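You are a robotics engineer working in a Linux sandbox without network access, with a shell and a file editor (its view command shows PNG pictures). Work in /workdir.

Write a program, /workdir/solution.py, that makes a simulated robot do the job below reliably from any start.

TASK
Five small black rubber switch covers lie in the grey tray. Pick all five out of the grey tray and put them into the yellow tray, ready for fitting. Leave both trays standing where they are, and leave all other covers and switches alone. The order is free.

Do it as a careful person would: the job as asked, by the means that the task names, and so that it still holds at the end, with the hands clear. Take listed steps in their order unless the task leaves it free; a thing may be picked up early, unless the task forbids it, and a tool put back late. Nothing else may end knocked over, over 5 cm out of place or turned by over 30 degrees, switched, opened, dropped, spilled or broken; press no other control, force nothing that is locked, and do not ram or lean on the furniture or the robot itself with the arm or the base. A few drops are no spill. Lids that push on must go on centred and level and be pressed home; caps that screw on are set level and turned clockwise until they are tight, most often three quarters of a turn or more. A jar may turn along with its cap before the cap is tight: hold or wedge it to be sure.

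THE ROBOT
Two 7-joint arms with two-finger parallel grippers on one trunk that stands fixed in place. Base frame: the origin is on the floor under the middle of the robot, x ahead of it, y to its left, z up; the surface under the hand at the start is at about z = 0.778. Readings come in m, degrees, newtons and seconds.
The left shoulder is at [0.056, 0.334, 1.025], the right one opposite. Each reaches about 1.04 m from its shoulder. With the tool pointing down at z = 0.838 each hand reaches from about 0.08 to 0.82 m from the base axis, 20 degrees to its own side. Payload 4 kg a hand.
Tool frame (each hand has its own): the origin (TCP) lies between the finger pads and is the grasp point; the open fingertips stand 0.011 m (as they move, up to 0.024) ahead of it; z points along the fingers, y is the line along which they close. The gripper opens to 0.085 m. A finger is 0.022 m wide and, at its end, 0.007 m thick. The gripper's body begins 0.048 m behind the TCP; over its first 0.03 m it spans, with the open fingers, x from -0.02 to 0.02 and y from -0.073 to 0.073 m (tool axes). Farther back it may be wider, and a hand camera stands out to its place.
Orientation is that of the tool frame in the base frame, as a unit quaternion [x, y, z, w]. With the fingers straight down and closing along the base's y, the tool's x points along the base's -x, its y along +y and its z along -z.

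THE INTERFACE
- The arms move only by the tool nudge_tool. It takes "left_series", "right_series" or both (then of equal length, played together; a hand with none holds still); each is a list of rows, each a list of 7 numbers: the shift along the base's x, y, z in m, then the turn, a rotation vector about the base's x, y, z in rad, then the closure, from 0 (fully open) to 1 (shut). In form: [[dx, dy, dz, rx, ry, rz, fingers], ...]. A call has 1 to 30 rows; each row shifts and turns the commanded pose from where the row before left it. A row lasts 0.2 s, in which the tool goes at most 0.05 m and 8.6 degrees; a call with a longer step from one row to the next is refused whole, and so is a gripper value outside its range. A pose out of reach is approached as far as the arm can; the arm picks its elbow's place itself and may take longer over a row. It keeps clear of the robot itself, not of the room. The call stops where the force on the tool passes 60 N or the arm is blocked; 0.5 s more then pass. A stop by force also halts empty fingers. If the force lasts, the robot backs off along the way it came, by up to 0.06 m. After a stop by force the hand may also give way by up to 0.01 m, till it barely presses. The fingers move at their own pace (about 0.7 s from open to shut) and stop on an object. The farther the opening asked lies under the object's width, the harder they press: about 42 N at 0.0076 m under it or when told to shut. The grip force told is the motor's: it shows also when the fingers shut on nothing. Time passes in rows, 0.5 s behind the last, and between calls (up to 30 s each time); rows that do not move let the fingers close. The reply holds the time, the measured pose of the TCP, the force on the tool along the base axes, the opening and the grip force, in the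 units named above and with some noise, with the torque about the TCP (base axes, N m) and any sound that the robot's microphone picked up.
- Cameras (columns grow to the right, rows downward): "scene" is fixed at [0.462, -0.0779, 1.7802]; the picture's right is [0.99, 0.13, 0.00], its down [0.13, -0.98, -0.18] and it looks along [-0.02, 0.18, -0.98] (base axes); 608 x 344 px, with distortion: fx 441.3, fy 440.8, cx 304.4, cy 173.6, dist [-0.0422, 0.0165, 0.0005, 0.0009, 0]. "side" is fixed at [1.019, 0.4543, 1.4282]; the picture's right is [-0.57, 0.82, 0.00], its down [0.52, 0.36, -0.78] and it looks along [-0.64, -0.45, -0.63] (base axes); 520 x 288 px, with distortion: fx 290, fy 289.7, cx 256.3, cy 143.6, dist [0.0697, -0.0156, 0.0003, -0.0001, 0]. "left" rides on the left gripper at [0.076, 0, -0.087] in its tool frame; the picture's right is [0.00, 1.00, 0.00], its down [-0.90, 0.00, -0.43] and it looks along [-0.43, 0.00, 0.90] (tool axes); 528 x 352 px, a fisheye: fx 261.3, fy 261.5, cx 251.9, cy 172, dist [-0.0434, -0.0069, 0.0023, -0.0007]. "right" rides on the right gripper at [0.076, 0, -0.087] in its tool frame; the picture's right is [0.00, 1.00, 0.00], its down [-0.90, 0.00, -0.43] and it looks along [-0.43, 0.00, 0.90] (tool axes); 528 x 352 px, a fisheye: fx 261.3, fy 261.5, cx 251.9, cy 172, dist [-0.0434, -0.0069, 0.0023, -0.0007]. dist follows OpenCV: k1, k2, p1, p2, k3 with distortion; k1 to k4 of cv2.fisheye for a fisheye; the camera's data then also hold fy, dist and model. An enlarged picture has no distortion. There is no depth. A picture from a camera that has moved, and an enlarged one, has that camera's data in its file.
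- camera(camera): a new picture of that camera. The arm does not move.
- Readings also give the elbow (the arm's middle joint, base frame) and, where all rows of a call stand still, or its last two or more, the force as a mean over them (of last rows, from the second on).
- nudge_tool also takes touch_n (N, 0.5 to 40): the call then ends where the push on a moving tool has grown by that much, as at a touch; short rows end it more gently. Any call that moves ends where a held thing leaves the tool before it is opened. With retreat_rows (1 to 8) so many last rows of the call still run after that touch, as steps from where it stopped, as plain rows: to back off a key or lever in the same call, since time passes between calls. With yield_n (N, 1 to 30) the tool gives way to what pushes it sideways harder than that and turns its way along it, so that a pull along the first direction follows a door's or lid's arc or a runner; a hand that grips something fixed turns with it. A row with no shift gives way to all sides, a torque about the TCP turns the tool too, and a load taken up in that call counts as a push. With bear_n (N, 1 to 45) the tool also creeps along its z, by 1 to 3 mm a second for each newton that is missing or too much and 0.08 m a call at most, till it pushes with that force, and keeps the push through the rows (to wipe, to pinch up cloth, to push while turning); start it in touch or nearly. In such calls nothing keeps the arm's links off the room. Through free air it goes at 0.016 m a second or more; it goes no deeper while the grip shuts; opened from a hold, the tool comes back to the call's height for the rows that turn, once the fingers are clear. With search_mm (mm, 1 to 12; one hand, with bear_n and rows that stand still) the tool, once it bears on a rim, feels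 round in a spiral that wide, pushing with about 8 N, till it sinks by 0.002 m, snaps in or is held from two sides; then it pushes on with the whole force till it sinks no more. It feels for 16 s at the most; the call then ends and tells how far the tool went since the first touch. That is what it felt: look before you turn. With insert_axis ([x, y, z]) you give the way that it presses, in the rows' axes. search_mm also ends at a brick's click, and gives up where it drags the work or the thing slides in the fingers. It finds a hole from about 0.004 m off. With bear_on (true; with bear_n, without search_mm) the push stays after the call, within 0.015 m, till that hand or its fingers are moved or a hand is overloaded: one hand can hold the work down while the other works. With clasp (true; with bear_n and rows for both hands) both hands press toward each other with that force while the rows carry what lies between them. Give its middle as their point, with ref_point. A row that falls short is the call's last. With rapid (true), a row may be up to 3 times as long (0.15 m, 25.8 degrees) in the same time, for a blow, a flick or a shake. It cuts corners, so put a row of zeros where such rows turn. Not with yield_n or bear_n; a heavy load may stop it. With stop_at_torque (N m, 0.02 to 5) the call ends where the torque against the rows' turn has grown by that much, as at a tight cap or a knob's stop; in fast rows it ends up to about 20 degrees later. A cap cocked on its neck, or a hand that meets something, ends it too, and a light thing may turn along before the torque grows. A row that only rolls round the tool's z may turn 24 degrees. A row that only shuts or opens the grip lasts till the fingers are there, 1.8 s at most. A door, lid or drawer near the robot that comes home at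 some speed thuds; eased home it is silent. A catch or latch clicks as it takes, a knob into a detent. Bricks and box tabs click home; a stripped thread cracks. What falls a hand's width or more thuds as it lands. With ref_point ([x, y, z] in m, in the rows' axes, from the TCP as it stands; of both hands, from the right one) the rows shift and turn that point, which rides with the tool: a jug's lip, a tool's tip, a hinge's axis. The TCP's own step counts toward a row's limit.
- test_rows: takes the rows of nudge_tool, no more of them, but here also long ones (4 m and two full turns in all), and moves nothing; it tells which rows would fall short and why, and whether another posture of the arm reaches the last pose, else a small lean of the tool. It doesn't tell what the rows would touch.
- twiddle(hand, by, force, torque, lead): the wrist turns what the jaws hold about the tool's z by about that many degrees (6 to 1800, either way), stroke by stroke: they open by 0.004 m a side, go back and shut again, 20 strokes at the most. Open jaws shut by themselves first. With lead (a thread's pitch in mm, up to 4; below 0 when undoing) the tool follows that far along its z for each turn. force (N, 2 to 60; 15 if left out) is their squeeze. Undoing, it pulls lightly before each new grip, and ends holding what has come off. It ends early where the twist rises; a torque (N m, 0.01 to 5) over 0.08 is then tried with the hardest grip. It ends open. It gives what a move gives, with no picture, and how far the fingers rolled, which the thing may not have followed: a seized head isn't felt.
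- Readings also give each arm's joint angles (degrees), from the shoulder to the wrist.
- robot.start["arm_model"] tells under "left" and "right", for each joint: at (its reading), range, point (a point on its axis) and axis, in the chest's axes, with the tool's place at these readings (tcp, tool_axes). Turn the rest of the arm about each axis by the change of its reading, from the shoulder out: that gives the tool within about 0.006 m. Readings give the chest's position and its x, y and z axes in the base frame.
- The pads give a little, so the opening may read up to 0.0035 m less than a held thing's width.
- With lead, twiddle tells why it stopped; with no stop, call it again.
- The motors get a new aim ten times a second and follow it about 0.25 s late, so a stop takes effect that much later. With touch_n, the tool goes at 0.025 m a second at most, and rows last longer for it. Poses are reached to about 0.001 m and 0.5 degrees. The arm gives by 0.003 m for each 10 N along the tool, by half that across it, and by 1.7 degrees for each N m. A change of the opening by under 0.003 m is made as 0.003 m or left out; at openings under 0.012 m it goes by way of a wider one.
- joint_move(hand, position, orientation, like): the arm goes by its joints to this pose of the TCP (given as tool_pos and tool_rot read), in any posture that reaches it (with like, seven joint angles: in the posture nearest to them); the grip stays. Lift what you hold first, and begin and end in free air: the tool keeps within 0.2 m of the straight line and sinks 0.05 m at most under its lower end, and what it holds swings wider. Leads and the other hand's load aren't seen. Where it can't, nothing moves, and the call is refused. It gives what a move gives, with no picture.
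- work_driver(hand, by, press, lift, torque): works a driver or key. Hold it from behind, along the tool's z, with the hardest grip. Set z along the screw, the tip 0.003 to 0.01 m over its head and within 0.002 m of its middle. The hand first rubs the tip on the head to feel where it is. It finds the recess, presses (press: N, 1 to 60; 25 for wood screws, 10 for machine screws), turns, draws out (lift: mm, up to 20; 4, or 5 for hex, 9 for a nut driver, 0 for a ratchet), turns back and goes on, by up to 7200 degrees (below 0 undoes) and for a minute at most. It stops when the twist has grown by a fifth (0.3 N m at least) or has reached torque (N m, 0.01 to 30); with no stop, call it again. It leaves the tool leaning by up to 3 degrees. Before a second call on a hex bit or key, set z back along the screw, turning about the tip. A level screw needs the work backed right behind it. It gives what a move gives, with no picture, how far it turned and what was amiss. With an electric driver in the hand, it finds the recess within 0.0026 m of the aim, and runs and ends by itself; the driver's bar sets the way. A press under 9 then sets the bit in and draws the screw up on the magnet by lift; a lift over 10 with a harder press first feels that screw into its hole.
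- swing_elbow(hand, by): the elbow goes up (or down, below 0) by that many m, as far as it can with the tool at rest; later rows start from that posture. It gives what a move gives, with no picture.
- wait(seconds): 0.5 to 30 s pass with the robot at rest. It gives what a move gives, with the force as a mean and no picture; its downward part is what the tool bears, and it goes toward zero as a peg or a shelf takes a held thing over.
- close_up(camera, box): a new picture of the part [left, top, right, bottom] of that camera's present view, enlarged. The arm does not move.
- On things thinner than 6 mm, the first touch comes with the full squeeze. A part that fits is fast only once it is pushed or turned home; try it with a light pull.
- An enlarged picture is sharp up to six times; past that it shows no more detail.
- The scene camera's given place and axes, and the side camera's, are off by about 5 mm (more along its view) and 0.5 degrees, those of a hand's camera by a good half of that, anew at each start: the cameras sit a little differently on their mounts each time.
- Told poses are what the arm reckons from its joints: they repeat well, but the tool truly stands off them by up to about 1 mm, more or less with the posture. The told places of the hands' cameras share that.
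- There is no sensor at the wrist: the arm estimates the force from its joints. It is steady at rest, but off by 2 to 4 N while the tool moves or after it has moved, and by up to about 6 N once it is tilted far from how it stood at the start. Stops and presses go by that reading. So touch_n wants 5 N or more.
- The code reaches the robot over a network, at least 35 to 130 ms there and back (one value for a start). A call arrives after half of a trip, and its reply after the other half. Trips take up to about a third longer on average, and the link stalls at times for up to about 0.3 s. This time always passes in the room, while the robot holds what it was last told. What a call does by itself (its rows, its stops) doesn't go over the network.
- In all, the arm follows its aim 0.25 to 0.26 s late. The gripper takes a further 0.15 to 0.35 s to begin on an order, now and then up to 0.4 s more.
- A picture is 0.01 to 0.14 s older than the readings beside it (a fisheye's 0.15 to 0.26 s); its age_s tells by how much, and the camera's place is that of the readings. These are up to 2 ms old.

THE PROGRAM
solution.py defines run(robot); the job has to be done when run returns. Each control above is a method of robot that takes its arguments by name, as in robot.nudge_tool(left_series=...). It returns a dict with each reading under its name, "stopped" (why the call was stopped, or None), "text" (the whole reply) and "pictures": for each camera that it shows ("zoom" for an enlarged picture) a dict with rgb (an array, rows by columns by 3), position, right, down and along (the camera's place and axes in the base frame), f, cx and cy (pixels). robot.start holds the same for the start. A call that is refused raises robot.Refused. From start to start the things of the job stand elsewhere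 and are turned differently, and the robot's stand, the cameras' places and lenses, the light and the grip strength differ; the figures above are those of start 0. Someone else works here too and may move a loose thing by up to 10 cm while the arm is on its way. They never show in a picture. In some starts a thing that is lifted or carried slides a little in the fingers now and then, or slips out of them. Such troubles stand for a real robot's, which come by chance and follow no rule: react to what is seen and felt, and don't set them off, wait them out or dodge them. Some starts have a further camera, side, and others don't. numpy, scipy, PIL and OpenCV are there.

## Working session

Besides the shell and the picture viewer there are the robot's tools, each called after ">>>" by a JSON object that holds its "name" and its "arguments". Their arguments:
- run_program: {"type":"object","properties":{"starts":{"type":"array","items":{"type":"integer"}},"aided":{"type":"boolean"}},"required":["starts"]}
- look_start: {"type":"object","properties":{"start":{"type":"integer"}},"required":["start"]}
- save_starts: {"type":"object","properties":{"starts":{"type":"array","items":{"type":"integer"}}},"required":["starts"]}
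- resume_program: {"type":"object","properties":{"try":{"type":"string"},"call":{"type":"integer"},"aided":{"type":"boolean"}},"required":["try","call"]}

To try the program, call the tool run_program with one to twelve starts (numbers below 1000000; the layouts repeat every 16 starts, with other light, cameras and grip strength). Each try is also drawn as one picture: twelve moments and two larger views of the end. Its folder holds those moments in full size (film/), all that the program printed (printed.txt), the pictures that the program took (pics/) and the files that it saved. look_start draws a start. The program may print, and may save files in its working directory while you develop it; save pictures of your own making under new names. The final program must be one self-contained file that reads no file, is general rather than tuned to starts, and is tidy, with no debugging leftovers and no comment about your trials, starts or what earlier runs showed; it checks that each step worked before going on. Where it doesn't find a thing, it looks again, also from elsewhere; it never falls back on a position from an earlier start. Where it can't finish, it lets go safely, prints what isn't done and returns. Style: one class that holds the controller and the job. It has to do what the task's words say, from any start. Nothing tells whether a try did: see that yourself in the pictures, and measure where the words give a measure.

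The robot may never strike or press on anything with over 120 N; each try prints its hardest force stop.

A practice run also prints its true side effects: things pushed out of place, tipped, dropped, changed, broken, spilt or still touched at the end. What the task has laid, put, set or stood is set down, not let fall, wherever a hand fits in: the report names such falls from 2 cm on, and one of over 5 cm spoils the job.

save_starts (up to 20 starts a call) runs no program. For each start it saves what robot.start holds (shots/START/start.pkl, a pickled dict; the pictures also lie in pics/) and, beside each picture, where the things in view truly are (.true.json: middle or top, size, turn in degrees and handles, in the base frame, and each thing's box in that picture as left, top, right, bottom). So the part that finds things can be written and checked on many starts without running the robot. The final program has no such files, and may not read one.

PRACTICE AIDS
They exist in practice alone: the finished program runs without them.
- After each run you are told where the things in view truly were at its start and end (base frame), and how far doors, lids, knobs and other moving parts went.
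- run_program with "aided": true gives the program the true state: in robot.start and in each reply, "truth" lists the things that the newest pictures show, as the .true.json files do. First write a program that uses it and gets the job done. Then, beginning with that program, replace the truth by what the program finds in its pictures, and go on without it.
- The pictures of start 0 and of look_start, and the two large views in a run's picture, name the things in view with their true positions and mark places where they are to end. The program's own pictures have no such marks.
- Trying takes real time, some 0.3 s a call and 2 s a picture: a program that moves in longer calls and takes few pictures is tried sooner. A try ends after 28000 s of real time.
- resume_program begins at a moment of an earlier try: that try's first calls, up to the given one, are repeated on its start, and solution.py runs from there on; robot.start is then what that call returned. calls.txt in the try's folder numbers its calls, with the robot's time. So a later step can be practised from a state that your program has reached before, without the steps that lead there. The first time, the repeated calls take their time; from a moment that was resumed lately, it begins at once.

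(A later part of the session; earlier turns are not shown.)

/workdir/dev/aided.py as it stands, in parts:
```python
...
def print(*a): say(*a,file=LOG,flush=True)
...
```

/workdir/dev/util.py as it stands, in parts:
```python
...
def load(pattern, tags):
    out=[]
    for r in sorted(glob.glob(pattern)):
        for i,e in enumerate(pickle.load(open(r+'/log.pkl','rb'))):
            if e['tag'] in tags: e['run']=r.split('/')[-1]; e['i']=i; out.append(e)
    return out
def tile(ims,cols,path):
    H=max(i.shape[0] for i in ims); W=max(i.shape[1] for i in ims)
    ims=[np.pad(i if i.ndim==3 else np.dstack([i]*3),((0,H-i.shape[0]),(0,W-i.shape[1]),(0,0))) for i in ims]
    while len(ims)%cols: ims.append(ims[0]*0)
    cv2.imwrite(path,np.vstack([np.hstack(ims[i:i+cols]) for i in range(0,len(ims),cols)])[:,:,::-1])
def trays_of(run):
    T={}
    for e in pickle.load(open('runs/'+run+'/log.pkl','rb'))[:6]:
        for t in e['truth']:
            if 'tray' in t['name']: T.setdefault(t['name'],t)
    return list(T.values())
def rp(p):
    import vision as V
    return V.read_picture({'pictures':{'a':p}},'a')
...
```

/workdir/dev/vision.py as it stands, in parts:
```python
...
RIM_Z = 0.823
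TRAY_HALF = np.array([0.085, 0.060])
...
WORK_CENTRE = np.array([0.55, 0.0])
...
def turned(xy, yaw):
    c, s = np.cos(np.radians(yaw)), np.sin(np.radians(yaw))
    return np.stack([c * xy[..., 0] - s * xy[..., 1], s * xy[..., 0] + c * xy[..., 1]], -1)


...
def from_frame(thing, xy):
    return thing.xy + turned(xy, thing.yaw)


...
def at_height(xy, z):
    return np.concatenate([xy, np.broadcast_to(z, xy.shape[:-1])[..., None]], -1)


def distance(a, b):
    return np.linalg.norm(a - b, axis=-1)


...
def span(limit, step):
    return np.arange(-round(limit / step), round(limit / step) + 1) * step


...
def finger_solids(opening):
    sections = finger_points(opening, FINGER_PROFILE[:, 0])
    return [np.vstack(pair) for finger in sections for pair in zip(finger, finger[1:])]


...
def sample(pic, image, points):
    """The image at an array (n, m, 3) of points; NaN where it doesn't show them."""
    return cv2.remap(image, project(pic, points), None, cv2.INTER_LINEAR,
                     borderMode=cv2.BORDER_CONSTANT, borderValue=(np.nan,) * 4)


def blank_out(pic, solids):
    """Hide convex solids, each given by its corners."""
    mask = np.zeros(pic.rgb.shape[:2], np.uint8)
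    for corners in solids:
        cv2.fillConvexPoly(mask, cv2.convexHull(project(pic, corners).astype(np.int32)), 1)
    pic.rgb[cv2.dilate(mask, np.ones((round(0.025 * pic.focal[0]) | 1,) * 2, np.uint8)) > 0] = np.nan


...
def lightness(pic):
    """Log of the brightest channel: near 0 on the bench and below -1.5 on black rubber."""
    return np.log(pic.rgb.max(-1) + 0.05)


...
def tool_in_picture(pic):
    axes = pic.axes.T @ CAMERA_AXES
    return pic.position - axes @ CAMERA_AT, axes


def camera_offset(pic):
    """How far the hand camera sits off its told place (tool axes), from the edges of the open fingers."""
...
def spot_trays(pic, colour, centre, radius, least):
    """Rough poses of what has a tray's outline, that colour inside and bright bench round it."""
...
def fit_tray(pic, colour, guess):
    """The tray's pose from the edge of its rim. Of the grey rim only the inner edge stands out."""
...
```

```bash
cd /workdir; cat > dev/t111.py <<'EOF'
import sys; sys.path.insert(0,'dev')
from util import *
from vision import *
d='runs/023_start111/pics/'
def loadpic(p):
    j=json.load(open(p+'.json')); j['rgb']=cv2.imread(p+'.png')[:,:,::-1].copy(); return j
if __name__=='__main__':
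  ims=[]
  for n in ('005_scene','008_left','018_side','026_left'):
    j=loadpic(d+n); pic=rp(j); ims.append(j['rgb'])
    G=spot_trays(pic,'grey',WORK_CENTRE,0.5,0.4); print(n,[(g.xy,g.yaw) for g in G])
    if 'left' in n:
        f=fit_tray(pic,'grey',SimpleNamespace(xy=np.array([0.735,0.113]),yaw=45)); print(f)
  tile(ims,2,'dev/v.png')
EOF
python dev/t111.py
```

```text
005_scene [(array([0.742, 0.108]), np.float64(45.0)), (array([0.69 , 0.016]), np.float64(100.0))]
008_left [(array([0.73, 0.12]), np.float64(40.0))]
namespace(xy=array([0.7342, 0.1175]), yaw=np.float64(43.949999999999996), score=np.float32(0.37990296), share=np.float64(0.572463768115942))
018_side [(array([0.73 , 0.116]), np.float64(45.0)), (array([ 0.866, -0.3  ]), np.float64(45.0))]
026_left [(array([0.726, 0.12 ]), np.float64(40.0))]
namespace(xy=array([0.7332, 0.118 ]), yaw=np.float64(44.80000000000001), score=np.float32(0.350048), share=np.float64(0.5072463768115942))
```

View /workdir/dev/v.png

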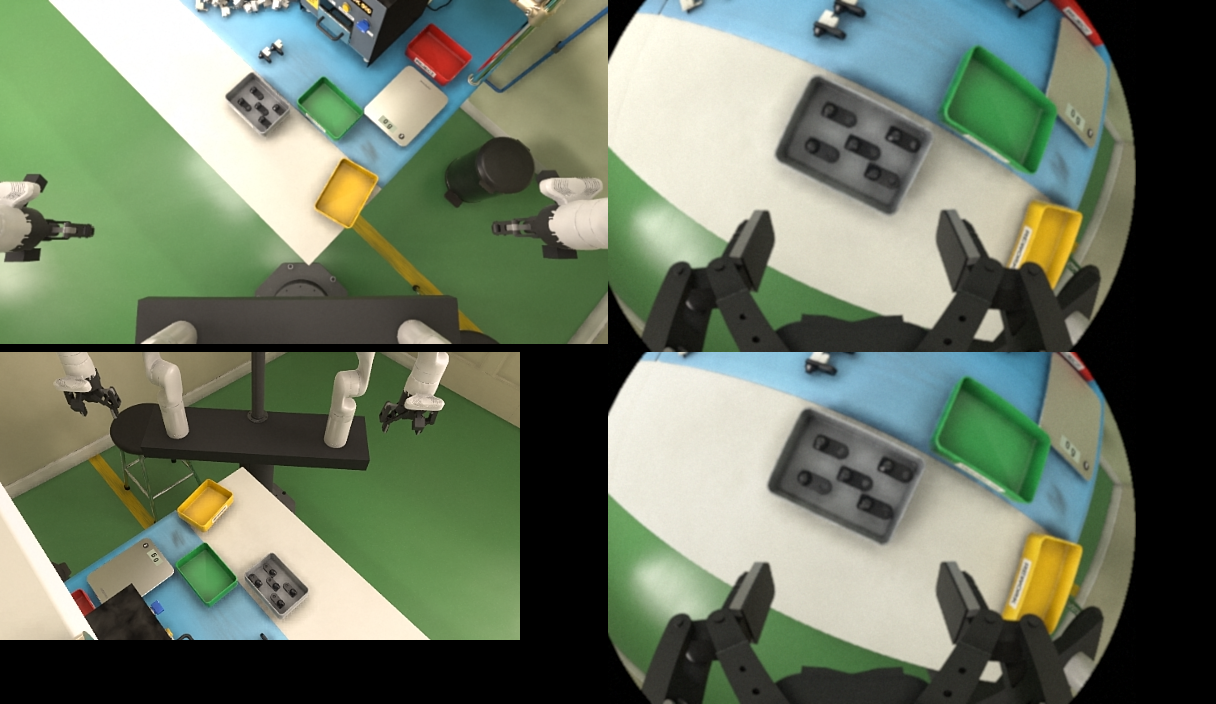

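```bash
cd /workdir; ls shots | wc -l; cat > dev/t111b.py <<'EOF'
from t111 import *
j=loadpic(d+'008_left'); pic=rp(j)
t=fit_tray(pic,'grey',SimpleNamespace(xy=np.array([0.735,0.113]),yaw=45))
cells=from_frame(t,np.stack(np.meshgrid(span(0.11,0.0004),span(0.085,0.0004)),-1))
im=(np.clip(np.nan_to_num(sample(pic,pic.rgb,at_height(cells,RIM_Z))),0,1)*255).astype(np.uint8)
# profiles
import itertools
for side,(h,l) in zip((0,90,180,270),itertools.cycle([TRAY_HALF,TRAY_HALF[::-1]])):
    P=np.stack(np.meshgrid(h+span(0.014,0.002),span(l-0.02,0.004)),-1)
    print(side,np.round(np.nanmean(sample(pic,lightness(pic),at_height(from_frame(t,turned(P,side)),RIM_Z)),0),2))
e=[e for e in pickle.load(open('runs/021_start31/log.pkl','rb')) if e['n']==5][0]; pic2=rp(e['pic'])
t2=fit_tray(pic2,'grey',SimpleNamespace(xy=np.array([0.735,0.113]),yaw=45)); print(t2)
cells=from_frame(t2,np.stack(np.meshgrid(span(0.11,0.0004),span(0.085,0.0004)),-1))
im2=(np.clip(np.nan_to_num(sample(pic2,pic2.rgb,at_height(cells,RIM_Z))),0,1)*255).astype(np.uint8)
for side,(h,l) in zip((0,90,180,270),itertools.cycle([TRAY_HALF,TRAY_HALF[::-1]])):
    P=np.stack(np.meshgrid(h+span(0.014,0.002),span(l-0.02,0.004)),-1)
    print(side,np.round(np.nanmean(sample(pic2,lightness(pic2),at_height(from_frame(t2,turned(P,side)),RIM_Z)),0),2))
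tile([im,im2],2,'dev/v.png')
EOF
cd dev; sed -i "s#^d='runs#import os; os.chdir('/workdir')\nd='runs#" t111.py; python t111b.py
```

```text
16
0 [-1.21 -1.26 -1.2  -1.1  -1.   -0.8  -0.46 -0.21 -0.13 -0.11 -0.09 -0.08 -0.06 -0.05 -0.04]
90 [-1.02 -0.95 -0.83 -0.61 -0.37 -0.25 -0.23 -0.22 -0.2  -0.18 -0.15 -0.13 -0.11 -0.09 -0.07]
180 [-0.8  -0.68 -0.53 -0.4  -0.4  -0.44 -0.42 -0.4  -0.38 -0.36 -0.33 -0.3  -0.28 -0.25 -0.23]
270 [-0.89 -0.88 -0.88 -0.87 -0.76 -0.56 -0.39 -0.36 -0.43 -0.45 -0.48 -0.53 -0.56 -0.52 -0.45]
namespace(xy=array([0.7372, 0.1135]), yaw=np.float64(45.525), score=np.float32(0.52481246), share=np.float64(0.9492753623188406))
0 [-1.28 -1.24 -1.15 -1.03 -0.72 -0.36 -0.17 -0.11 -0.09 -0.08 -0.06 -0.05 -0.03 -0.02 -0.01]
90 [-0.91 -0.99 -0.98 -0.91 -0.73 -0.46 -0.31 -0.26 -0.24 -0.23 -0.21 -0.19 -0.16 -0.14 -0.12]
180 [-0.99 -0.94 -0.84 -0.73 -0.62 -0.48 -0.42 -0.44 -0.43 -0.42 -0.4  -0.37 -0.34 -0.32 -0.29]
270 [-0.81 -0.93 -0.99 -0.96 -0.84 -0.59 -0.4  -0.36 -0.37 -0.39 -0.47 -0.53 -0.49 -0.42 -0.35]
```

View /workdir/dev/v.png

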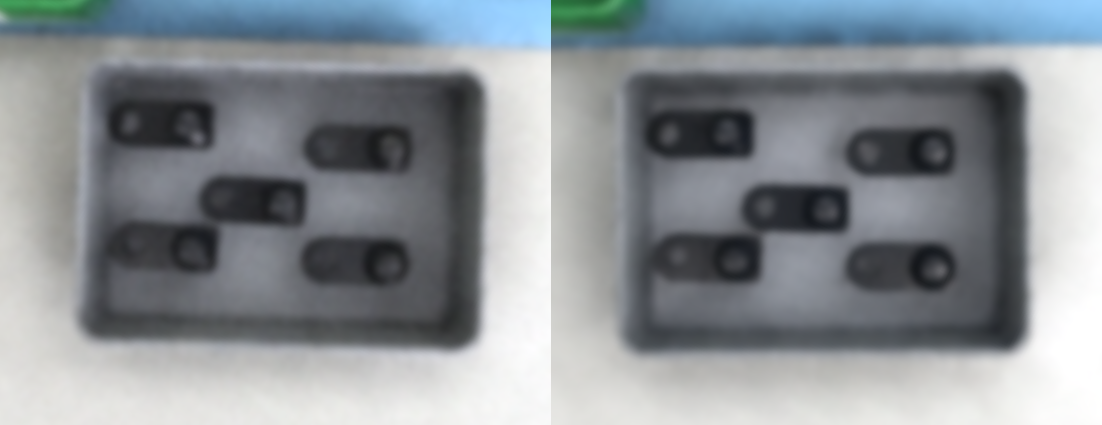

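```bash
cd /workdir; ls runs/023_start110/pics | head -24 | tr '\n' ' '; cat runs/023_start110/pics/008_left.json | head -c 500; echo; cat > dev/gates.py <<'EOF'
import sys,os,re; sys.path.insert(0,'/workdir/dev'); os.chdir('/workdir')
from util import *
from vision import *
from multiprocessing import Pool
def loadpic(p):
    j=json.load(open(p+'.json')); j['rgb']=cv2.imread(p+'.png')[:,:,::-1].copy(); return j
TRUE={}
for d in glob.glob('runs/009_*')+glob.glob('runs/010_*'):
    T=trays_of(d[5:]); s=int(d.split('start')[1])
    TRUE[s]={c:SimpleNamespace(xy=np.array(t['centre'][:2]),yaw=t['yaw']) for t in T for c in ('grey','yellow','green') if t['name'].startswith(c)}
def starts():
    R={}
    for d in sorted(glob.glob('runs/0*')):
        k=int(d[5:8])
        if k in (9,10,11,12) or k>=20: R[int(d.split('start')[1])]=d
    return R
def pictures(d):
    out=[]
    for p in sorted(glob.glob(d+'/pics/*.json')):
        if p.endswith('true.json') or '/000_' in p: continue
        out.append(p[:-5])
    return out
def handpic(j,offset=None):
    pic=rp(j); tcp,ax=tool_in_picture(pic)
    if offset is not None: pic.position=pic.position+ax@offset
    blank_out(pic,[tcp+f@ax.T for f in finger_solids(0.085)]); return pic
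def first_views(s,d):
    T=TRUE[s%16]; V={}
    for p in pictures(d)[:14]:
        kind=p.split('_')[-1]; j=json.load(open(p+'.json'))
        if kind in('scene','side'): V.setdefault(kind,p); continue
        c=min(('grey','yellow'),key=lambda c:distance(T[c].xy,np.array(j['position'][:2])))
        if distance(T[c].xy,np.array(j['position'][:2]))<0.025 and j['position'][2]>1.0: V.setdefault((c,'close' if kind=='zoom' else 'wide'),p)
    return V
def spot_score(pic,colour,centre,radius,true):
    import vision
    keep={}
    old=vision.peaks
    def spy(score,yaws,cells,least,apart): keep.update(score=score,cells=cells); return old(score,yaws,cells,least,apart)
    vision.peaks=spy; G=spot_trays(pic,colour,centre,radius,0.2); vision.peaks=old
    near=distance(keep['cells'],true.xy)<0.03
    return keep['score'][near].max(), keep['score'][distance(keep['cells'],true.xy)>0.1].max(), G
def one(a):
    s,d=a; T=TRUE[s%16]; V=first_views(s,d); r={'s':s}
    off=None
    if ('grey','close') in V:
        off,r['trust']=camera_offset(rp(loadpic(V['grey','close'])))
    for c in ('grey','yellow'):
        r[c+' scene'],r[c+' scene false'],_=spot_score(rp(loadpic(V['scene'])),c,WORK_CENTRE,0.5,T[c])
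        for k in ('wide','close'):
            if (c,k) not in V: continue
            pic=handpic(loadpic(V[c,k]),off if k=='close' else None)
            r['%s %s spot'%(c,k)],r['%s %s false'%(c,k)],G=spot_score(pic,c,T[c].xy,0.25,T[c])
            t=max((fit_tray(pic,c,g) for g in [T[c]]+G[:2]),key=lambda f:f.score)
            r['%s %s share'%(c,k)]=t.share; r['%s %s score'%(c,k)]=t.score; r['%s %s err'%(c,k)]=1000*distance(t.xy,T[c].xy)
    return r
if __name__=='__main__':
    with Pool(2) as p: R=p.map(one,sorted(starts().items()))
    pickle.dump(R,open('dev/gates.pkl','wb'))
    for k in R[0]:
        if k=='s': continue
        L=sorted((r[k],r['s']) for r in R if k in r)
        if 'false' in k or 'err' in k: L=L[::-1]
        print('%-20s'%k,len(L),'med %.2f'%L[len(L)//2][0],' '.join('%.2f(%d)'%x for x in L[:5]))
EOF
time python dev/gates.py
```

```text
000_left.json 000_left.png 000_right.json 000_right.png 000_scene.json 000_scene.png 000_side.json 000_side.png 005_scene.json 005_scene.png 008_left.json 008_left.png 010_left.json 010_left.png 013_zoom.json 013_zoom.png 015_zoom.json 015_zoom.png 018_zoom.json 018_zoom.png 021_zoom.json 021_zoom.png 028_left.json 028_left.png {"position": [0.7063, 0.0813, 1.1212], "right": [-0.3642, -0.9313, 0.0061], "down": [-0.9231, 0.3618, 0.1308], "along": [-0.124, 0.042, -0.9914], "f": 261.3, "cx": 251.9, "cy": 172.0, "fy": 261.5, "dist": [-0.0434, -0.0069, 0.0023, -0.0007], "model": "fisheye", "age_s": 0.219}
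trust                51 med 0.92 0.83(32) 0.86(2) 0.86(3) 0.86(12) 0.86(16)
grey scene           52 med 0.82 0.65(114) 0.65(107) 0.66(32) 0.67(103) 0.69(11)
grey scene false     52 med 0.41 0.54(13) 0.50(6) 0.49(113) 0.48(103) 0.46(25)
grey wide spot       52 med 0.90 0.71(102) 0.73(111) 0.75(7) 0.79(0) 0.81(100)
grey wide false      52 med 0.26 0.33(111) 0.31(24) 0.30(104) 0.30(22) 0.30(31)
grey wide share      52 med 1.00 0.57(111) 0.82(102) 0.90(7) 0.93(20) 0.95(31)
grey wide score      52 med 0.69 0.38(111) 0.39(102) 0.45(100) 0.45(9) 0.47(7)
grey wide err        52 med 3.26 6.08(103) 5.77(108) 5.62(0) 5.37(17) 5.22(19)
grey close spot      51 med 0.87 0.73(102) 0.73(30) 0.76(16) 0.77(0) 0.78(1)
grey close false     51 med 0.16 0.22(104) 0.21(5) 0.21(25) 0.21(9) 0.21(6)
grey close share     51 med 1.00 0.97(102) 1.00(0) 1.00(1) 1.00(2) 1.00(3)
grey close score     51 med 0.80 0.68(102) 0.68(16) 0.68(7) 0.70(0) 0.72(32)
grey close err       51 med 1.12 2.76(25) 2.51(27) 2.36(104) 2.30(106) 2.24(11)
yellow scene         52 med 0.95 0.66(31) 0.70(25) 0.74(112) 0.79(16) 0.82(0)
yellow scene false   52 med 0.15 0.28(32) 0.27(115) 0.26(108) 0.26(10) 0.26(23)
yellow wide spot     51 med 0.98 0.81(25) 0.82(18) 0.82(114) 0.82(2) 0.85(9)
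yellow wide false    51 med 0.11 0.16(21) 0.15(106) 0.15(1) 0.15(101) 0.15(108)
yellow wide share    51 med 1.00 0.96(21) 0.97(5) 0.97(117) 0.98(101) 0.99(10)
yellow wide score    51 med 0.90 0.76(9) 0.77(22) 0.79(102) 0.79(100) 0.80(20)
yellow wide err      51 med 2.76 5.94(19) 5.27(108) 5.03(106) 4.74(17) 4.60(103)
yellow close spot    51 med 0.96 0.75(18) 0.77(114) 0.77(2) 0.80(16) 0.81(9)
yellow close false   51 med 0.13 0.18(104) 0.17(8) 0.17(29) 0.17(21) 0.16(24)
yellow close share   51 med 1.00 0.97(101) 0.97(117) 0.98(5) 0.98(10) 0.98(15)
yellow close score   51 med 0.95 0.88(20) 0.90(101) 0.93(4) 0.93(22) 0.93(5)
yellow close err     51 med 1.12 2.70(18) 2.50(7) 2.37(27) 2.30(106) 2.24(25)
real	1m2.146s
user	1m47.272s
sys	0m6.567s
```

```bash
cd /workdir && cat dev/job.py
```

```text
# Planning. A grip is given in the frame of its cover, so that it also serves where the cover is put.

def clearance(poses, points, floor, home, trays, things):
    """For each pose, the least gap between the points and the walls and things. home: the tray they are in."""
    xy, z = placed(poses, points[:, :2]), floor + points[:, 2]
    gaps = []
    for tray in trays:
        outside = box_distance(in_frame(tray, xy), TRAY_HALF)
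        gaps.append((-outside - TRAY_WALL if tray is home else outside, z - RIM_Z))
    for thing in things:
        local, height = in_frame(thing, xy), z - thing.floor
        gaps.append((box_distance(local, thing.half), height - (PLATE_HEIGHT if thing.upright else TUMBLED_HEIGHT)))
        if thing.upright:
            radius = np.interp(height, [0.004, KNOB_FOOT], [COVER_HALF[1], KNOB_WIDTH / 2])
            gaps.append((distance(local, BOOT_AT) - radius, height - BOOT_HEIGHT))
    return np.min([np.maximum(beside, 3 * above).min(-1) for beside, above in gaps], 0)


def pose_of(thing):
    return np.array([*thing.xy, thing.yaw])


def body_points(cover):
    return at_height(outline(cover.half, 0.004, 0.004)[0], 0.003)


def grip_tcp(grip):
    """The TCP that puts the tips of the shut fingers at the grip's place and height."""
    return at_height(grip.at, grip.height) - orientation(grip.turn, grip.lean).apply([0, 0, tip_ahead(grip.width)])


def grip_points(grip, opening):
    fingers = finger_points(opening, np.arange(0, 0.05, 0.002)).reshape(-1, 3)
    return grip_tcp(grip) + orientation(grip.turn, grip.lean).apply(fingers)


def grip_options(cover):
    """Ways to take the cover, the best first. Only a deep one, down to the floor, is fit for carrying."""
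    length, width = 2 * cover.half
    ways = [((x, 0), 0, width, 0.1 * abs(x - 0.002)) for x in (0.002, -0.004, 0.008, 0.014, -0.014)]
    ways += [((0, y), 90, length, 0.002 + 0.1 * abs(y)) for y in (0, -0.005, 0.005)]
    ways = [(*way, cost + extra, height) for height, extra in ((TIP_GAP, 0), (0.004, 0.001)) for *way, cost in ways]
    if cover.upright:
        ways += [(BOOT_AT + aside * unit(turn), turn, KNOB_WIDTH, 0.2 * abs(aside) - 0.001, KNOB_FOOT)
                 for turn in range(0, 180, 30) for aside in (0, -0.004, 0.004)]
    return [SimpleNamespace(cover=cover, at=np.array(at, float), turn=turn, lean=0, width=size, opening=size + play,
                            height=height, deep=height == TIP_GAP, cost=cost + 0.01 * play)
            for at, turn, size, cost, height in ways for play in (0.014, 0.007, 0.022) if size + play < FULL_OPENING]


def rake_options(cover, tray):
    """Ways to put one finger down between the cover and a wall of the tray, and the other beyond that wall."""
    inside = tray_at(cover.xy, [tray]) is not None
    body = from_frame(cover, body_points(cover)[:, :2])
    for side in (0, 90, 180, 270):
        depth, length = np.roll(TRAY_HALF, side // 90)
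        for along in np.linspace(-1, 1, 21) * (length - 0.022):
            wall = SimpleNamespace(xy=from_frame(tray, turned(np.array([depth - TRAY_WALL * inside, along]), side)),
                                   yaw=tray.yaw + side + 180 * inside)
            ahead, aside = in_frame(wall, body).T
            gap = ahead[np.abs(aside) < 0.008].min(initial=1)
            if -0.008 < gap < 0.018:
                yield SimpleNamespace(cover=cover, at=in_frame(cover, wall.xy - RAKE_OPENING / 2 * unit(wall.yaw)),
                                      turn=wall.yaw + 90 - cover.yaw, width=RAKE_OPENING, opening=RAKE_OPENING,
                                      height=0.0035, away=unit(wall.yaw),
                                      merit=min(gap, 0.009) - 0.1 * abs(aside.mean()))


class CoverJob:
    def __init__(self, robot):
        self.robot = robot
        self.readings = robot.start
        self.hand = "left"
        self.opening = FULL_OPENING
        self.camera_offset = np.zeros(3)
        self.camera_trust = 0.78
        self.trays = {}
        self.contents = {"grey": [], "yellow": []}
        self.first_views = []  # pictures of what lay round the two trays before anything was touched
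        self.seats = []        # where covers were set down, in the yellow tray's frame
        self.leads = []        # where a cover was last known outside the two trays
        self.misses = []       # where and how a grip has failed
        self.doubts = []       # where a quick check has failed and a full look was taken

    # The arm

    def reading(self, name):
        return np.array(self.readings[f"{self.hand}_{name}"])

    def holding(self):
        return self.opening == 0 and self.reading("gripper_width") > 0.005

    def bearing(self, xy):
        x, y = np.moveaxis(xy[..., :2] - SHOULDERS[self.hand][:2], -1, 0)
        return np.degrees(np.arctan2(y, x))

    def wrist_turn(self, xy, yaw):
        """How far the last joint is from the middle of its range when the tool has this yaw."""
        return (yaw - self.bearing(xy)) % 360 - 180

    def overreach(self, xy, yaw, lean):
        """How far the arm falls short of holding the tool over this place."""
        wrist = at_height(xy, HOVER_Z) - orientation(yaw, lean).apply([0, 0, WRIST_TO_TCP])
        return np.maximum(distance(wrist, SHOULDERS[self.hand]) - ARM_LENGTH, 0)

    def move(self, tcp=None, yaw=None, lean=None, opening=None, step=0.04, touch=False):
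        """Move in a straight line and settle there. False if the arm was stopped or fell short."""
        here, rotation = self.reading("tool_pos"), Rotation.from_quat(self.reading("tool_rot"))
        _, across, along = rotation.as_matrix().T
        present_yaw = np.degrees(np.arctan2(-across[0], across[1]))
        present = np.array([present_yaw, np.degrees(np.arcsin(along[:2] @ unit(present_yaw)))])
        tcp = here if tcp is None else tcp
        goal = present.copy() if yaw is None else np.array([yaw, lean], float)
        for angles, place in ((present, here), (goal, tcp)):
            angles[0] = self.bearing(place) + self.wrist_turn(place, angles[0]) + 180
        self.opening = self.opening if opening is None else opening
        closure = 1 - min(self.opening / FULL_OPENING, 1)

        count = int(max(distance(tcp, here) / step, distance(goal, present) / 7.5)) + 1
        path = [rotation] + [orientation(*angles) for angles in np.linspace(present, goal, count + 1)[1:]]
        rows = [[*(tcp - here) / count, *(b * a.inv()).as_rotvec(), closure] for a, b in zip(path, path[1:])]
        rows = np.array(rows + 2 * [[0] * 6 + [closure]]).tolist()
        guard = {"touch_n": TOUCH_FORCE} if touch else {}
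        for first in range(0, len(rows), 30):
            self.readings = self.robot.nudge_tool(**{f"{self.hand}_series": rows[first:first + 30]}, **guard)
            if self.readings["stopped"]:
                return False
        return distance(self.reading("tool_pos"), tcp) < 0.003

    def move_to_height(self, z, **how):
        return self.move(at_height(self.reading("tool_pos")[:2], z), **how)

    def set_fingers(self, opening):
        self.opening = opening
        row = [0] * 6 + [1 - min(float(opening) / FULL_OPENING, 1)]
        self.readings = self.robot.nudge_tool(**{f"{self.hand}_series": [row] * 3})

    def rise(self):
        if self.reading("tool_pos")[2] < HOVER_Z:
            self.move_to_height(HOVER_Z, step=0.02)

    def unfold(self):
        """Bring both arms out of the scene camera's view, in the posture that the job is done in."""
        for hand in ("right", "left"):
            self.hand = hand
            try:
                self.readings = self.robot.joint_move(hand=hand, position=PARKED[hand].tolist(), like=POSTURES[hand],
                                                      orientation=orientation(180, 0).as_quat().tolist())
            except self.robot.Refused:
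                self.move(PARKED[hand])

    def park(self):
        self.rise()
        self.move_to_height(max(self.reading("tool_pos")[2], HOVER_Z + 0.1))
        self.move(PARKED[self.hand], 180, 0, FULL_OPENING)

    # Looking

    def fixed_picture(self, camera):
        return read_picture(self.robot.camera(camera=camera), camera)

    def hand_picture(self, box=None, held=None):
        """The hand camera's picture from its true place, with the fingers and a held cover blanked out."""
        if box is None:
            pic = self.fixed_picture(self.hand)
        else:
            pic = read_picture(self.robot.close_up(camera=self.hand, box=box), "zoom")
        if box is not None and self.opening == FULL_OPENING and self.camera_trust < 0.85:
            offset, trust = camera_offset(pic)
            if trust > self.camera_trust:
                self.camera_offset, self.camera_trust = offset, trust
        tcp, axes = tool_in_picture(pic)
        pic.position = pic.position + axes @ self.camera_offset
        solids = finger_solids(self.reading("gripper_width"))
        if held is not None:
            corners = grid(*[(-half, half) for half in held.cover.half], (-0.005, BOOT_HEIGHT))
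            solids.append(orientation(held.turn, held.lean).inv().apply(corners - grip_tcp(held)))
        blank_out(pic, [tcp + corners @ axes.T for corners in solids])
        return pic

    def look_down(self, xy, yaw=None):
        """A picture from straight above: a close one squared up with yaw or, without yaw, a wide one."""
        outward = self.bearing(xy) + 180
        if yaw is None:
            yaw, lean, height, box = outward, -18, 0.3, None
        else:
            yaw, lean, height, box = outward + (yaw - outward + 45) % 90 - 45, -12, 0.2, [122, 0, 382, 260]
        self.rise()
        self.move(at_height(xy, RIM_Z + height) - orientation(yaw, lean).apply(CAMERA_AT), yaw, lean, FULL_OPENING)
        return self.hand_picture(box)

    def wide_views(self):
        for camera in ("scene", "side"):
            if camera in self.robot.start["pictures"]:
                self.park()
                yield self.fixed_picture(camera)
        for offset in ([0, 0], [-0.1, 0.25], [-0.1, -0.2]):
            yield self.look_down(WORK_CENTRE + offset)

    def locate(self, colour, pictures=()):
        """Spot a tray anywhere on the bench and make sure of it from above. Gives that last picture."""
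        for wide in itertools.chain(pictures, self.wide_views()):
            for guess in spot_trays(wide, colour, WORK_CENTRE, 0.5, 0.55)[:2]:
                pic = self.look_down(guess.xy)
                tray = find_tray(pic, colour, guess)
                if tray:
                    self.trays[colour] = tray
                    return pic
        raise RuntimeError(f"the {colour} tray was not found")

    def survey(self):
        """Choose the hand, find the trays and note what else lies near them."""
        scene = self.fixed_picture("scene")
        places = np.array([WORK_CENTRE] + [tray.xy for colour in ("grey", "yellow")
                                           for tray in spot_trays(scene, colour, WORK_CENTRE, 0.5, 0.55)[:1]])
        self.hand = min(SHOULDERS, key=lambda hand: distance(places, SHOULDERS[hand][:2]).max())
        for tray in spot_trays(scene, "green", WORK_CENTRE, 0.5, 0.7)[:1]:
            self.trays["green"] = tray
        self.first_views = [scene] + [self.locate(colour, [scene]) for colour in ("grey", "yellow")]
        for pic in self.first_views:
            blank_out(pic, [tray_solid(self.trays[colour]) for colour in ("grey", "yellow")])

    def inspect(self, colour):
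        """Measure a tray anew, wherever it stands by now, and list the covers in it."""
        for _ in range(4):
            last = self.trays[colour]
            pic = self.look_down(last.xy, last.yaw)
            tray = find_tray(pic, colour, last)
            if tray is None:
                self.locate(colour)
                continue
            self.trays[colour] = tray
            if distance(tray.xy, last.xy) < 0.015:
                things = find_black_things(pic, tray.xy, 0.11, self.trays.values())
                self.contents[colour] = [thing for thing in things if tray_at(thing.xy, [tray])]
                return self.contents[colour]
        raise RuntimeError(f"the {colour} tray could not be measured")

    def is_stray(self, pic, thing):
        """Whether a black thing is shaped like a cover, lies on the bench and wasn't there from the beginning."""
        earlier = [shades(view, rubber_image(view), thing, [0.02, 0.014]) for view in self.first_views]
        return (0.015 < thing.half[0] < 0.032 and thing.half[1] < 0.018
                and ring_lightness(pic, lightness(pic), thing.xy, [0.035], BENCH_Z) > -0.8
                and all(np.mean(shade < -1.0) < 0.1 for shade in earlier))

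    def strays_near(self, xy):
        """The covers of the job that lie loose round a place, the nearest first, and all black things there."""
        pic, green = self.look_down(xy, self.bearing(xy)), self.trays.get("green")
        if green and distance(green.xy, xy) < 0.25:
            found = find_tray(pic, "green", green, 0.75)
            if found and distance(found.xy, green.xy) < 0.12:
                self.trays["green"] = found
        things = [thing for thing in find_black_things(pic, pic.position[:2], 0.12, self.trays.values())
                  if not tray_at(thing.xy, (self.trays["grey"], self.trays["yellow"]))]
        strays = [thing for thing in things if self.is_stray(pic, thing)]
        return sorted(strays, key=lambda stray: distance(stray.xy, xy)), things

    def search(self):
        """Look for a cover that is in neither tray, first where one was lost, then all round."""
        centres = self.leads[::-1] + [self.trays[colour].xy for colour in ("grey", "yellow")]
        visited = []
        for place in centres[:-2] + [xy + 0.13 * unit(yaw) for xy in centres for yaw in range(0, 360, 60)]:
            if distance(place, 0) < 0.28 or any(distance(place, xy) < 0.06 for xy in visited):
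                continue
            visited.append(place)
            strays, things = self.strays_near(place)
            if strays and distance(strays[0].xy, place) > 0.02:
                place = strays[0].xy
                strays, things = self.strays_near(place)
            if strays and distance(strays[0].xy, place) < 0.02:
                self.leads.append(strays[0].xy)
                return strays[:1], things
        return [], []

    def first_doubt(self, xy):
        """A quick check has failed. That calls for a full look, unless one has already found nothing amiss."""
        first = all(distance(xy, earlier) > 0.004 for earlier in self.doubts)
        self.doubts.append(xy)
        return first

    def still_there(self, cover):
        if not cover.upright:
            return True
        pic = self.hand_picture([152, 100, 352, 300])
        fit = fit_cover(pic, rubber_image(pic), cover.xy, cover.yaw, cover.floor)
        same = fit.score > 0.3 and distance(fit.xy, cover.xy) < 0.004 and abs(fit.yaw - cover.yaw) < 10
        return same or not self.first_doubt(cover.xy)

    # Choosing what to do

    def gap(self, poses, points, cover, things):
        home = tray_at(cover.xy, self.trays.values())
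        return clearance(poses, points, cover.floor, home, self.trays.values(), things)

    def within_reach(self, grips):
        """Those of the grips that the arm can take, each turned and leant to suit it."""
        for grip in grips:
            xy, yaw = from_frame(grip.cover, grip.at), grip.cover.yaw
            if abs(self.wrist_turn(xy, yaw + grip.turn)) > 90:
                grip.turn += 180
            grip.lean = next((lean for lean in LEANS if not self.overreach(xy, yaw + grip.turn, lean)), None)
            if grip.lean is not None:
                if grip.height < KNOB_FOOT:
                    grip.height += FINGER_PROFILE[0, 2] * np.sin(np.radians(abs(grip.lean)))
                yield grip

    def note_miss(self, grip):
        self.misses.append((from_frame(grip.cover, grip.at), grip.width, grip.opening))

    def miss_cost(self, grip):
        xy = from_frame(grip.cover, grip.at)
        return 0.005 * sum(distance(place, xy) < 0.008 and abs(width - grip.width) < 0.008
                           and opening > grip.opening - 0.003 for place, width, opening in self.misses)

    def rated_grips(self, cover, things):
        """The grips that have room between the walls and things, the best first."""
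        grips = []
        for grip in self.within_reach(grip_options(cover)):
            gap = self.gap(pose_of(cover)[None], grip_points(grip, grip.opening), cover, things)[0]
            lean_cost = 0.0003 * abs(grip.lean) * (grip.height < KNOB_FOOT)
            grip.merit = min(gap, 0.006) - grip.cost - lean_cost - self.miss_cost(grip)
            if gap > -0.001:
                grips.append(grip)
        return sorted(grips, key=lambda grip: -grip.merit)

    def rated_rakes(self, cover, things):
        others = [thing for thing in things if thing is not cover]
        for tray in self.trays.values():
            rest = [other for other in self.trays.values() if other is not tray]
            for rake in self.within_reach(rake_options(cover, tray)):
                gap = clearance(pose_of(cover)[None], grip_points(rake, rake.opening), cover.floor, None, rest, others)
                rake.merit += min(gap[0] - 0.003, 0) - self.miss_cost(rake)
                yield rake

    def open_place(self, grip, things):
        """A pose near by, on a free way, where a deep grip has room. None if there is no such pose."""
        cover = grip.cover
        others = [thing for thing in things if thing is not cover]
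        shifts = grid(span(0.07, 0.005), span(0.07, 0.005), [0])
        poses = pose_of(cover) + shifts
        deep = grip_options(cover)[0]
        room = self.gap(poses, np.vstack([grip_points(deep, deep.opening), body_points(cover)]), cover, others)
        merit = np.minimum(room, 0.006) - 0.03 * distance(shifts, 0) - 0.3 * self.overreach(poses[:, :2], 0, 0)
        moving = np.vstack([grip_points(grip, grip.width + RELEASE_PLAY), body_points(cover)])
        for k in np.argsort(-merit)[:60]:
            if room[k] > 0.004 and distance(shifts[k], 0) > 0.004:
                gaps = self.gap(np.linspace(pose_of(cover), poses[k], 9), moving, cover, others)
                if gaps.min() > min(gaps[0], 0.003) - 0.001:
                    return poses[k]
        return None

    def plan(self, covers, things, may_shift, may_dare):
        """The next step as (action, grip, place): the surest one that brings any of the covers on.

        Without may_dare, None is given rather than a step that might leave a cover worse off.
        """
        rated = [grips for grips in (self.rated_grips(cover, things) for cover in covers) if grips]
        every = sorted(itertools.chain(*rated), key=lambda grip: -grip.merit - 0.002 * grip.deep)
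        for grip in every:
            if grip.deep and grip.merit > GOOD_MERIT:
                return "carry", grip, None
        for grip in sorted((grips[0] for grips in rated if may_shift), key=lambda grip: -grip.merit):
            place = self.open_place(grip, things) if grip.merit > -0.002 else None
            if place is not None:
                return "shift", grip, place
        if not may_dare:
            return None
        rakes = [rake for cover in covers for rake in self.rated_rakes(cover, things)]
        if rakes and not (every and every[0].merit > 0):
            return "rake", max(rakes, key=lambda rake: rake.merit), None
        if not every:
            raise RuntimeError("a cover lies where the fingers can't get at it")
        return "carry", every[0], None

    def free_spots(self, grip):
        """Poses for the held cover in the yellow tray's frame, the best first."""
        tray = self.trays["yellow"]
        places = np.vstack([SLOTS, grid(span(0.06, 0.01), span(0.036, 0.009))])
        spots = np.array([[*xy, yaw] for xy in places for yaw in (90, 270, 0, 180)])
        poses = np.column_stack([from_frame(tray, spots[:, :2]), tray.yaw + spots[:, 2]])
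        points = np.vstack([grip_points(grip, grip.width + RELEASE_PLAY), body_points(grip.cover)])
        others = [cover for cover in self.contents["yellow"] if cover is not grip.cover]
        room = clearance(poses, points, TRAY_FLOOR_Z, tray, [tray], others)
        turn = np.abs(self.wrist_turn(poses[:, :2], poses[:, 2] + grip.turn))
        rank = np.minimum(np.arange(len(spots)) // 4, 2 * len(SLOTS))
        slot = (rank < len(SLOTS)) & (spots[:, 2] % 180 == 90)
        merit = np.minimum(room, 0.003) + slot * (0.0025 - 0.0002 * rank) - 1e-6 * turn - (turn > 140)
        return spots[np.argsort(-merit)]

    # Handling a cover

    def tool_pose(self, grip, pose, z):
        """Where the tool is when the cover has this pose and its underside is at z."""
        offset = grip_tcp(grip)
        return at_height(pose[:2] + turned(offset[:2], pose[2]), z + offset[2]), pose[2] + grip.turn, grip.lean

    def take(self, grip):
        cover = grip.cover
        tcp, yaw, lean = self.tool_pose(grip, pose_of(cover), cover.floor)
        arrived = self.move(at_height(tcp[:2], HOVER_Z), yaw, lean, grip.opening)
        if arrived and not self.still_there(cover):
            return False
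        if arrived and self.move(tcp, yaw, lean, step=0.005, touch=True):
            self.set_fingers(0)
            if self.holding() and self.reading("gripper_width") < grip.width + 0.004:
                return True
            self.set_fingers(grip.opening)
        self.note_miss(grip)
        return False

    def carry(self, grip, pose, z, step=0.03, touch=False):
        """Move the held cover. False if it was lost, or met something on the way."""
        tcp, yaw, lean = self.tool_pose(grip, pose, z)
        for _ in range(2):
            arrived = self.move(tcp, yaw, lean, step=step, touch=touch)
            if not self.holding():
                self.leads.append(self.reading("tool_pos")[:2])
                return False
            if arrived or touch:
                return arrived
        raise RuntimeError("the arm was held up with a cover in its hand")

    def set_down(self, grip, pose, floor, sag):
        """Lower the held cover on to the floor and let go. False if it was lost or met something higher."""
        if not self.carry(grip, pose, floor + sag + 0.009, step=0.005, touch=True):
            return False
        self.move(*self.tool_pose(grip, pose, floor), step=0.002, touch=True)
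        self.set_fingers(grip.width + RELEASE_PLAY)
        return True

    def shift(self, grip, place):
        """Draw the cover to another place, a hair above the floor."""
        cover = grip.cover
        if (self.carry(grip, pose_of(cover), cover.floor + 0.003, step=0.005, touch=True)
                and self.carry(grip, place, cover.floor + 0.003, step=0.005, touch=True)):
            self.carry(grip, place, cover.floor + 0.0005, step=0.002, touch=True)
        self.set_fingers(grip.width + RELEASE_PLAY)

    def rake(self, grip):
        """Feel down along the wall with one open finger and sweep the cover away from it, stroke by stroke."""
        def pose(off_wall, z):
            return self.tool_pose(grip, pose_of(grip.cover) + [*off_wall * grip.away, 0], z)

        self.note_miss(grip)
        if not self.move(*pose(0.004, CARRY_Z + HEADROOM), grip.opening):
            return
        for height, off_wall in ((TUMBLED_HEIGHT, -0.001), (0, 0.005), (0, 0.011), (0, 0.017)):
            (x, y, z), _, _ = pose(off_wall, grip.cover.floor + height)
            if not self.move_to_height(z, step=0.003, touch=True):
                z = self.reading("tool_pos")[2] + 0.0015
                self.move_to_height(z)
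            self.move(np.array([x, y, z]), step=0.003, touch=True)

    def yellow_tray_stands(self, grip):
        """Check, with the cover in hand above it, that the tray is where it was measured."""
        last = self.trays["yellow"]
        tray = find_tray(self.hand_picture(held=grip), "yellow", last, 0.5)
        same = tray and distance(tray.xy, last.xy) < 0.01 and abs(tray.yaw - last.yaw) < 6
        return same or not self.first_doubt(last.xy)

    def deliver(self, grip):
        """Carry the held cover just over the rims into the yellow tray, or else back to where it lay."""
        origin, tray = pose_of(grip.cover), self.trays["yellow"]
        if not self.carry(grip, origin, CARRY_Z, step=0.015):
            return False
        # A cover that isn't held flat by its plate may hang low, and a tumbled one may stand higher than a rim.
        flat = grip.deep and grip.cover.upright and abs(self.reading("gripper_width") - grip.width) < 0.003
        sag = 0 if flat else SAG
        z = CARRY_Z + max(sag, HEADROOM * any(not cover.upright for cover in sum(self.contents.values(), [])))
        if z > CARRY_Z and not self.carry(grip, origin, z, step=0.015):
            return False
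        blocked = []
        for _ in range(3):
            spot = next(s for s in self.free_spots(grip) if all(distance(s[:2], xy) > 0.02 for xy in blocked))
            entry, place = (np.array([*from_frame(tray, share * spot[:2]), tray.yaw + spot[2]]) for share in (0.4, 1))
            if not self.carry(grip, entry, z):
                return False
            if not self.yellow_tray_stands(grip):
                break
            if (self.carry(grip, place, TRAY_FLOOR_Z + TUMBLED_HEIGHT + 0.002 + sag, step=0.005, touch=True)
                    and self.set_down(grip, place, TRAY_FLOOR_Z, sag)):
                return True
            if not self.holding():
                return False
            blocked.append(spot[:2])
            self.move_to_height(self.tool_pose(grip, place, z)[0][2], step=0.015)
        if self.carry(grip, origin, z) and not self.set_down(grip, origin, grip.cover.floor, sag):
            self.set_fingers(grip.width + RELEASE_PLAY)
        return False

    # The job

    def next_step(self, may_shift):
        """Plan for a cover that fell into the yellow tray, one in the grey tray or one lost on the way."""
        yellow = self.trays["yellow"]
        fallen = [cover for cover in self.contents["yellow"]
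                  if all(distance(in_frame(yellow, cover.xy), seat) > 0.018 for seat in self.seats)]
        step = self.plan(fallen, self.contents["yellow"], may_shift, may_dare=False)
        if step:
            return step
        covers = things = self.inspect("grey")
        if not covers and len(self.inspect("yellow")) < COVER_COUNT:
            covers, things = self.search()
        return self.plan(covers, things, may_shift, may_dare=True) if covers else None

    def work(self):
        self.unfold()
        self.survey()
        self.inspect("grey")
        self.inspect("yellow")
        shifts = 0
        for _ in range(MAX_ROUNDS):
            step = self.next_step(may_shift=shifts < 3)
            if step is None:
                return
            action, grip, place = step
            touches_yellow, seated = tray_at(grip.cover.xy, [self.trays["yellow"]]), False
            if action == "rake":
                self.rake(grip)
                shifts = 0
            elif self.take(grip):
                if action == "shift":
                    self.shift(grip, place)
                    shifts += 1
                else:
                    touches_yellow, seated, shifts = True, self.deliver(grip), 0
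            if touches_yellow:
                covers = self.inspect("yellow")
                if seated:
                    self.seats = [in_frame(self.trays["yellow"], cover.xy) for cover in covers]
        raise RuntimeError("too many attempts have failed")

    def finish(self):
        """Set down whatever is still held, and take the hand away."""
        if self.holding():
            self.move_to_height(BENCH_Z + tip_ahead(COVER_HALF[1] * 2), step=0.003, touch=True)
            self.set_fingers(self.reading("gripper_width") + RELEASE_PLAY)
        self.park()

    def run(self):
        try:
            self.work()
        except (RuntimeError, self.robot.Refused) as error:
            print(f"Stopped: {error}.")
        self.finish()
        placed_count = len(self.contents["yellow"])
        if placed_count < COVER_COUNT:
            print(f"Not done: only {placed_count} of {COVER_COUNT} covers were seen in the yellow tray.")
        else:
            print(f"Done: all {COVER_COUNT} covers lie in the yellow tray.")


def run(robot):
    CoverJob(robot).run()
```

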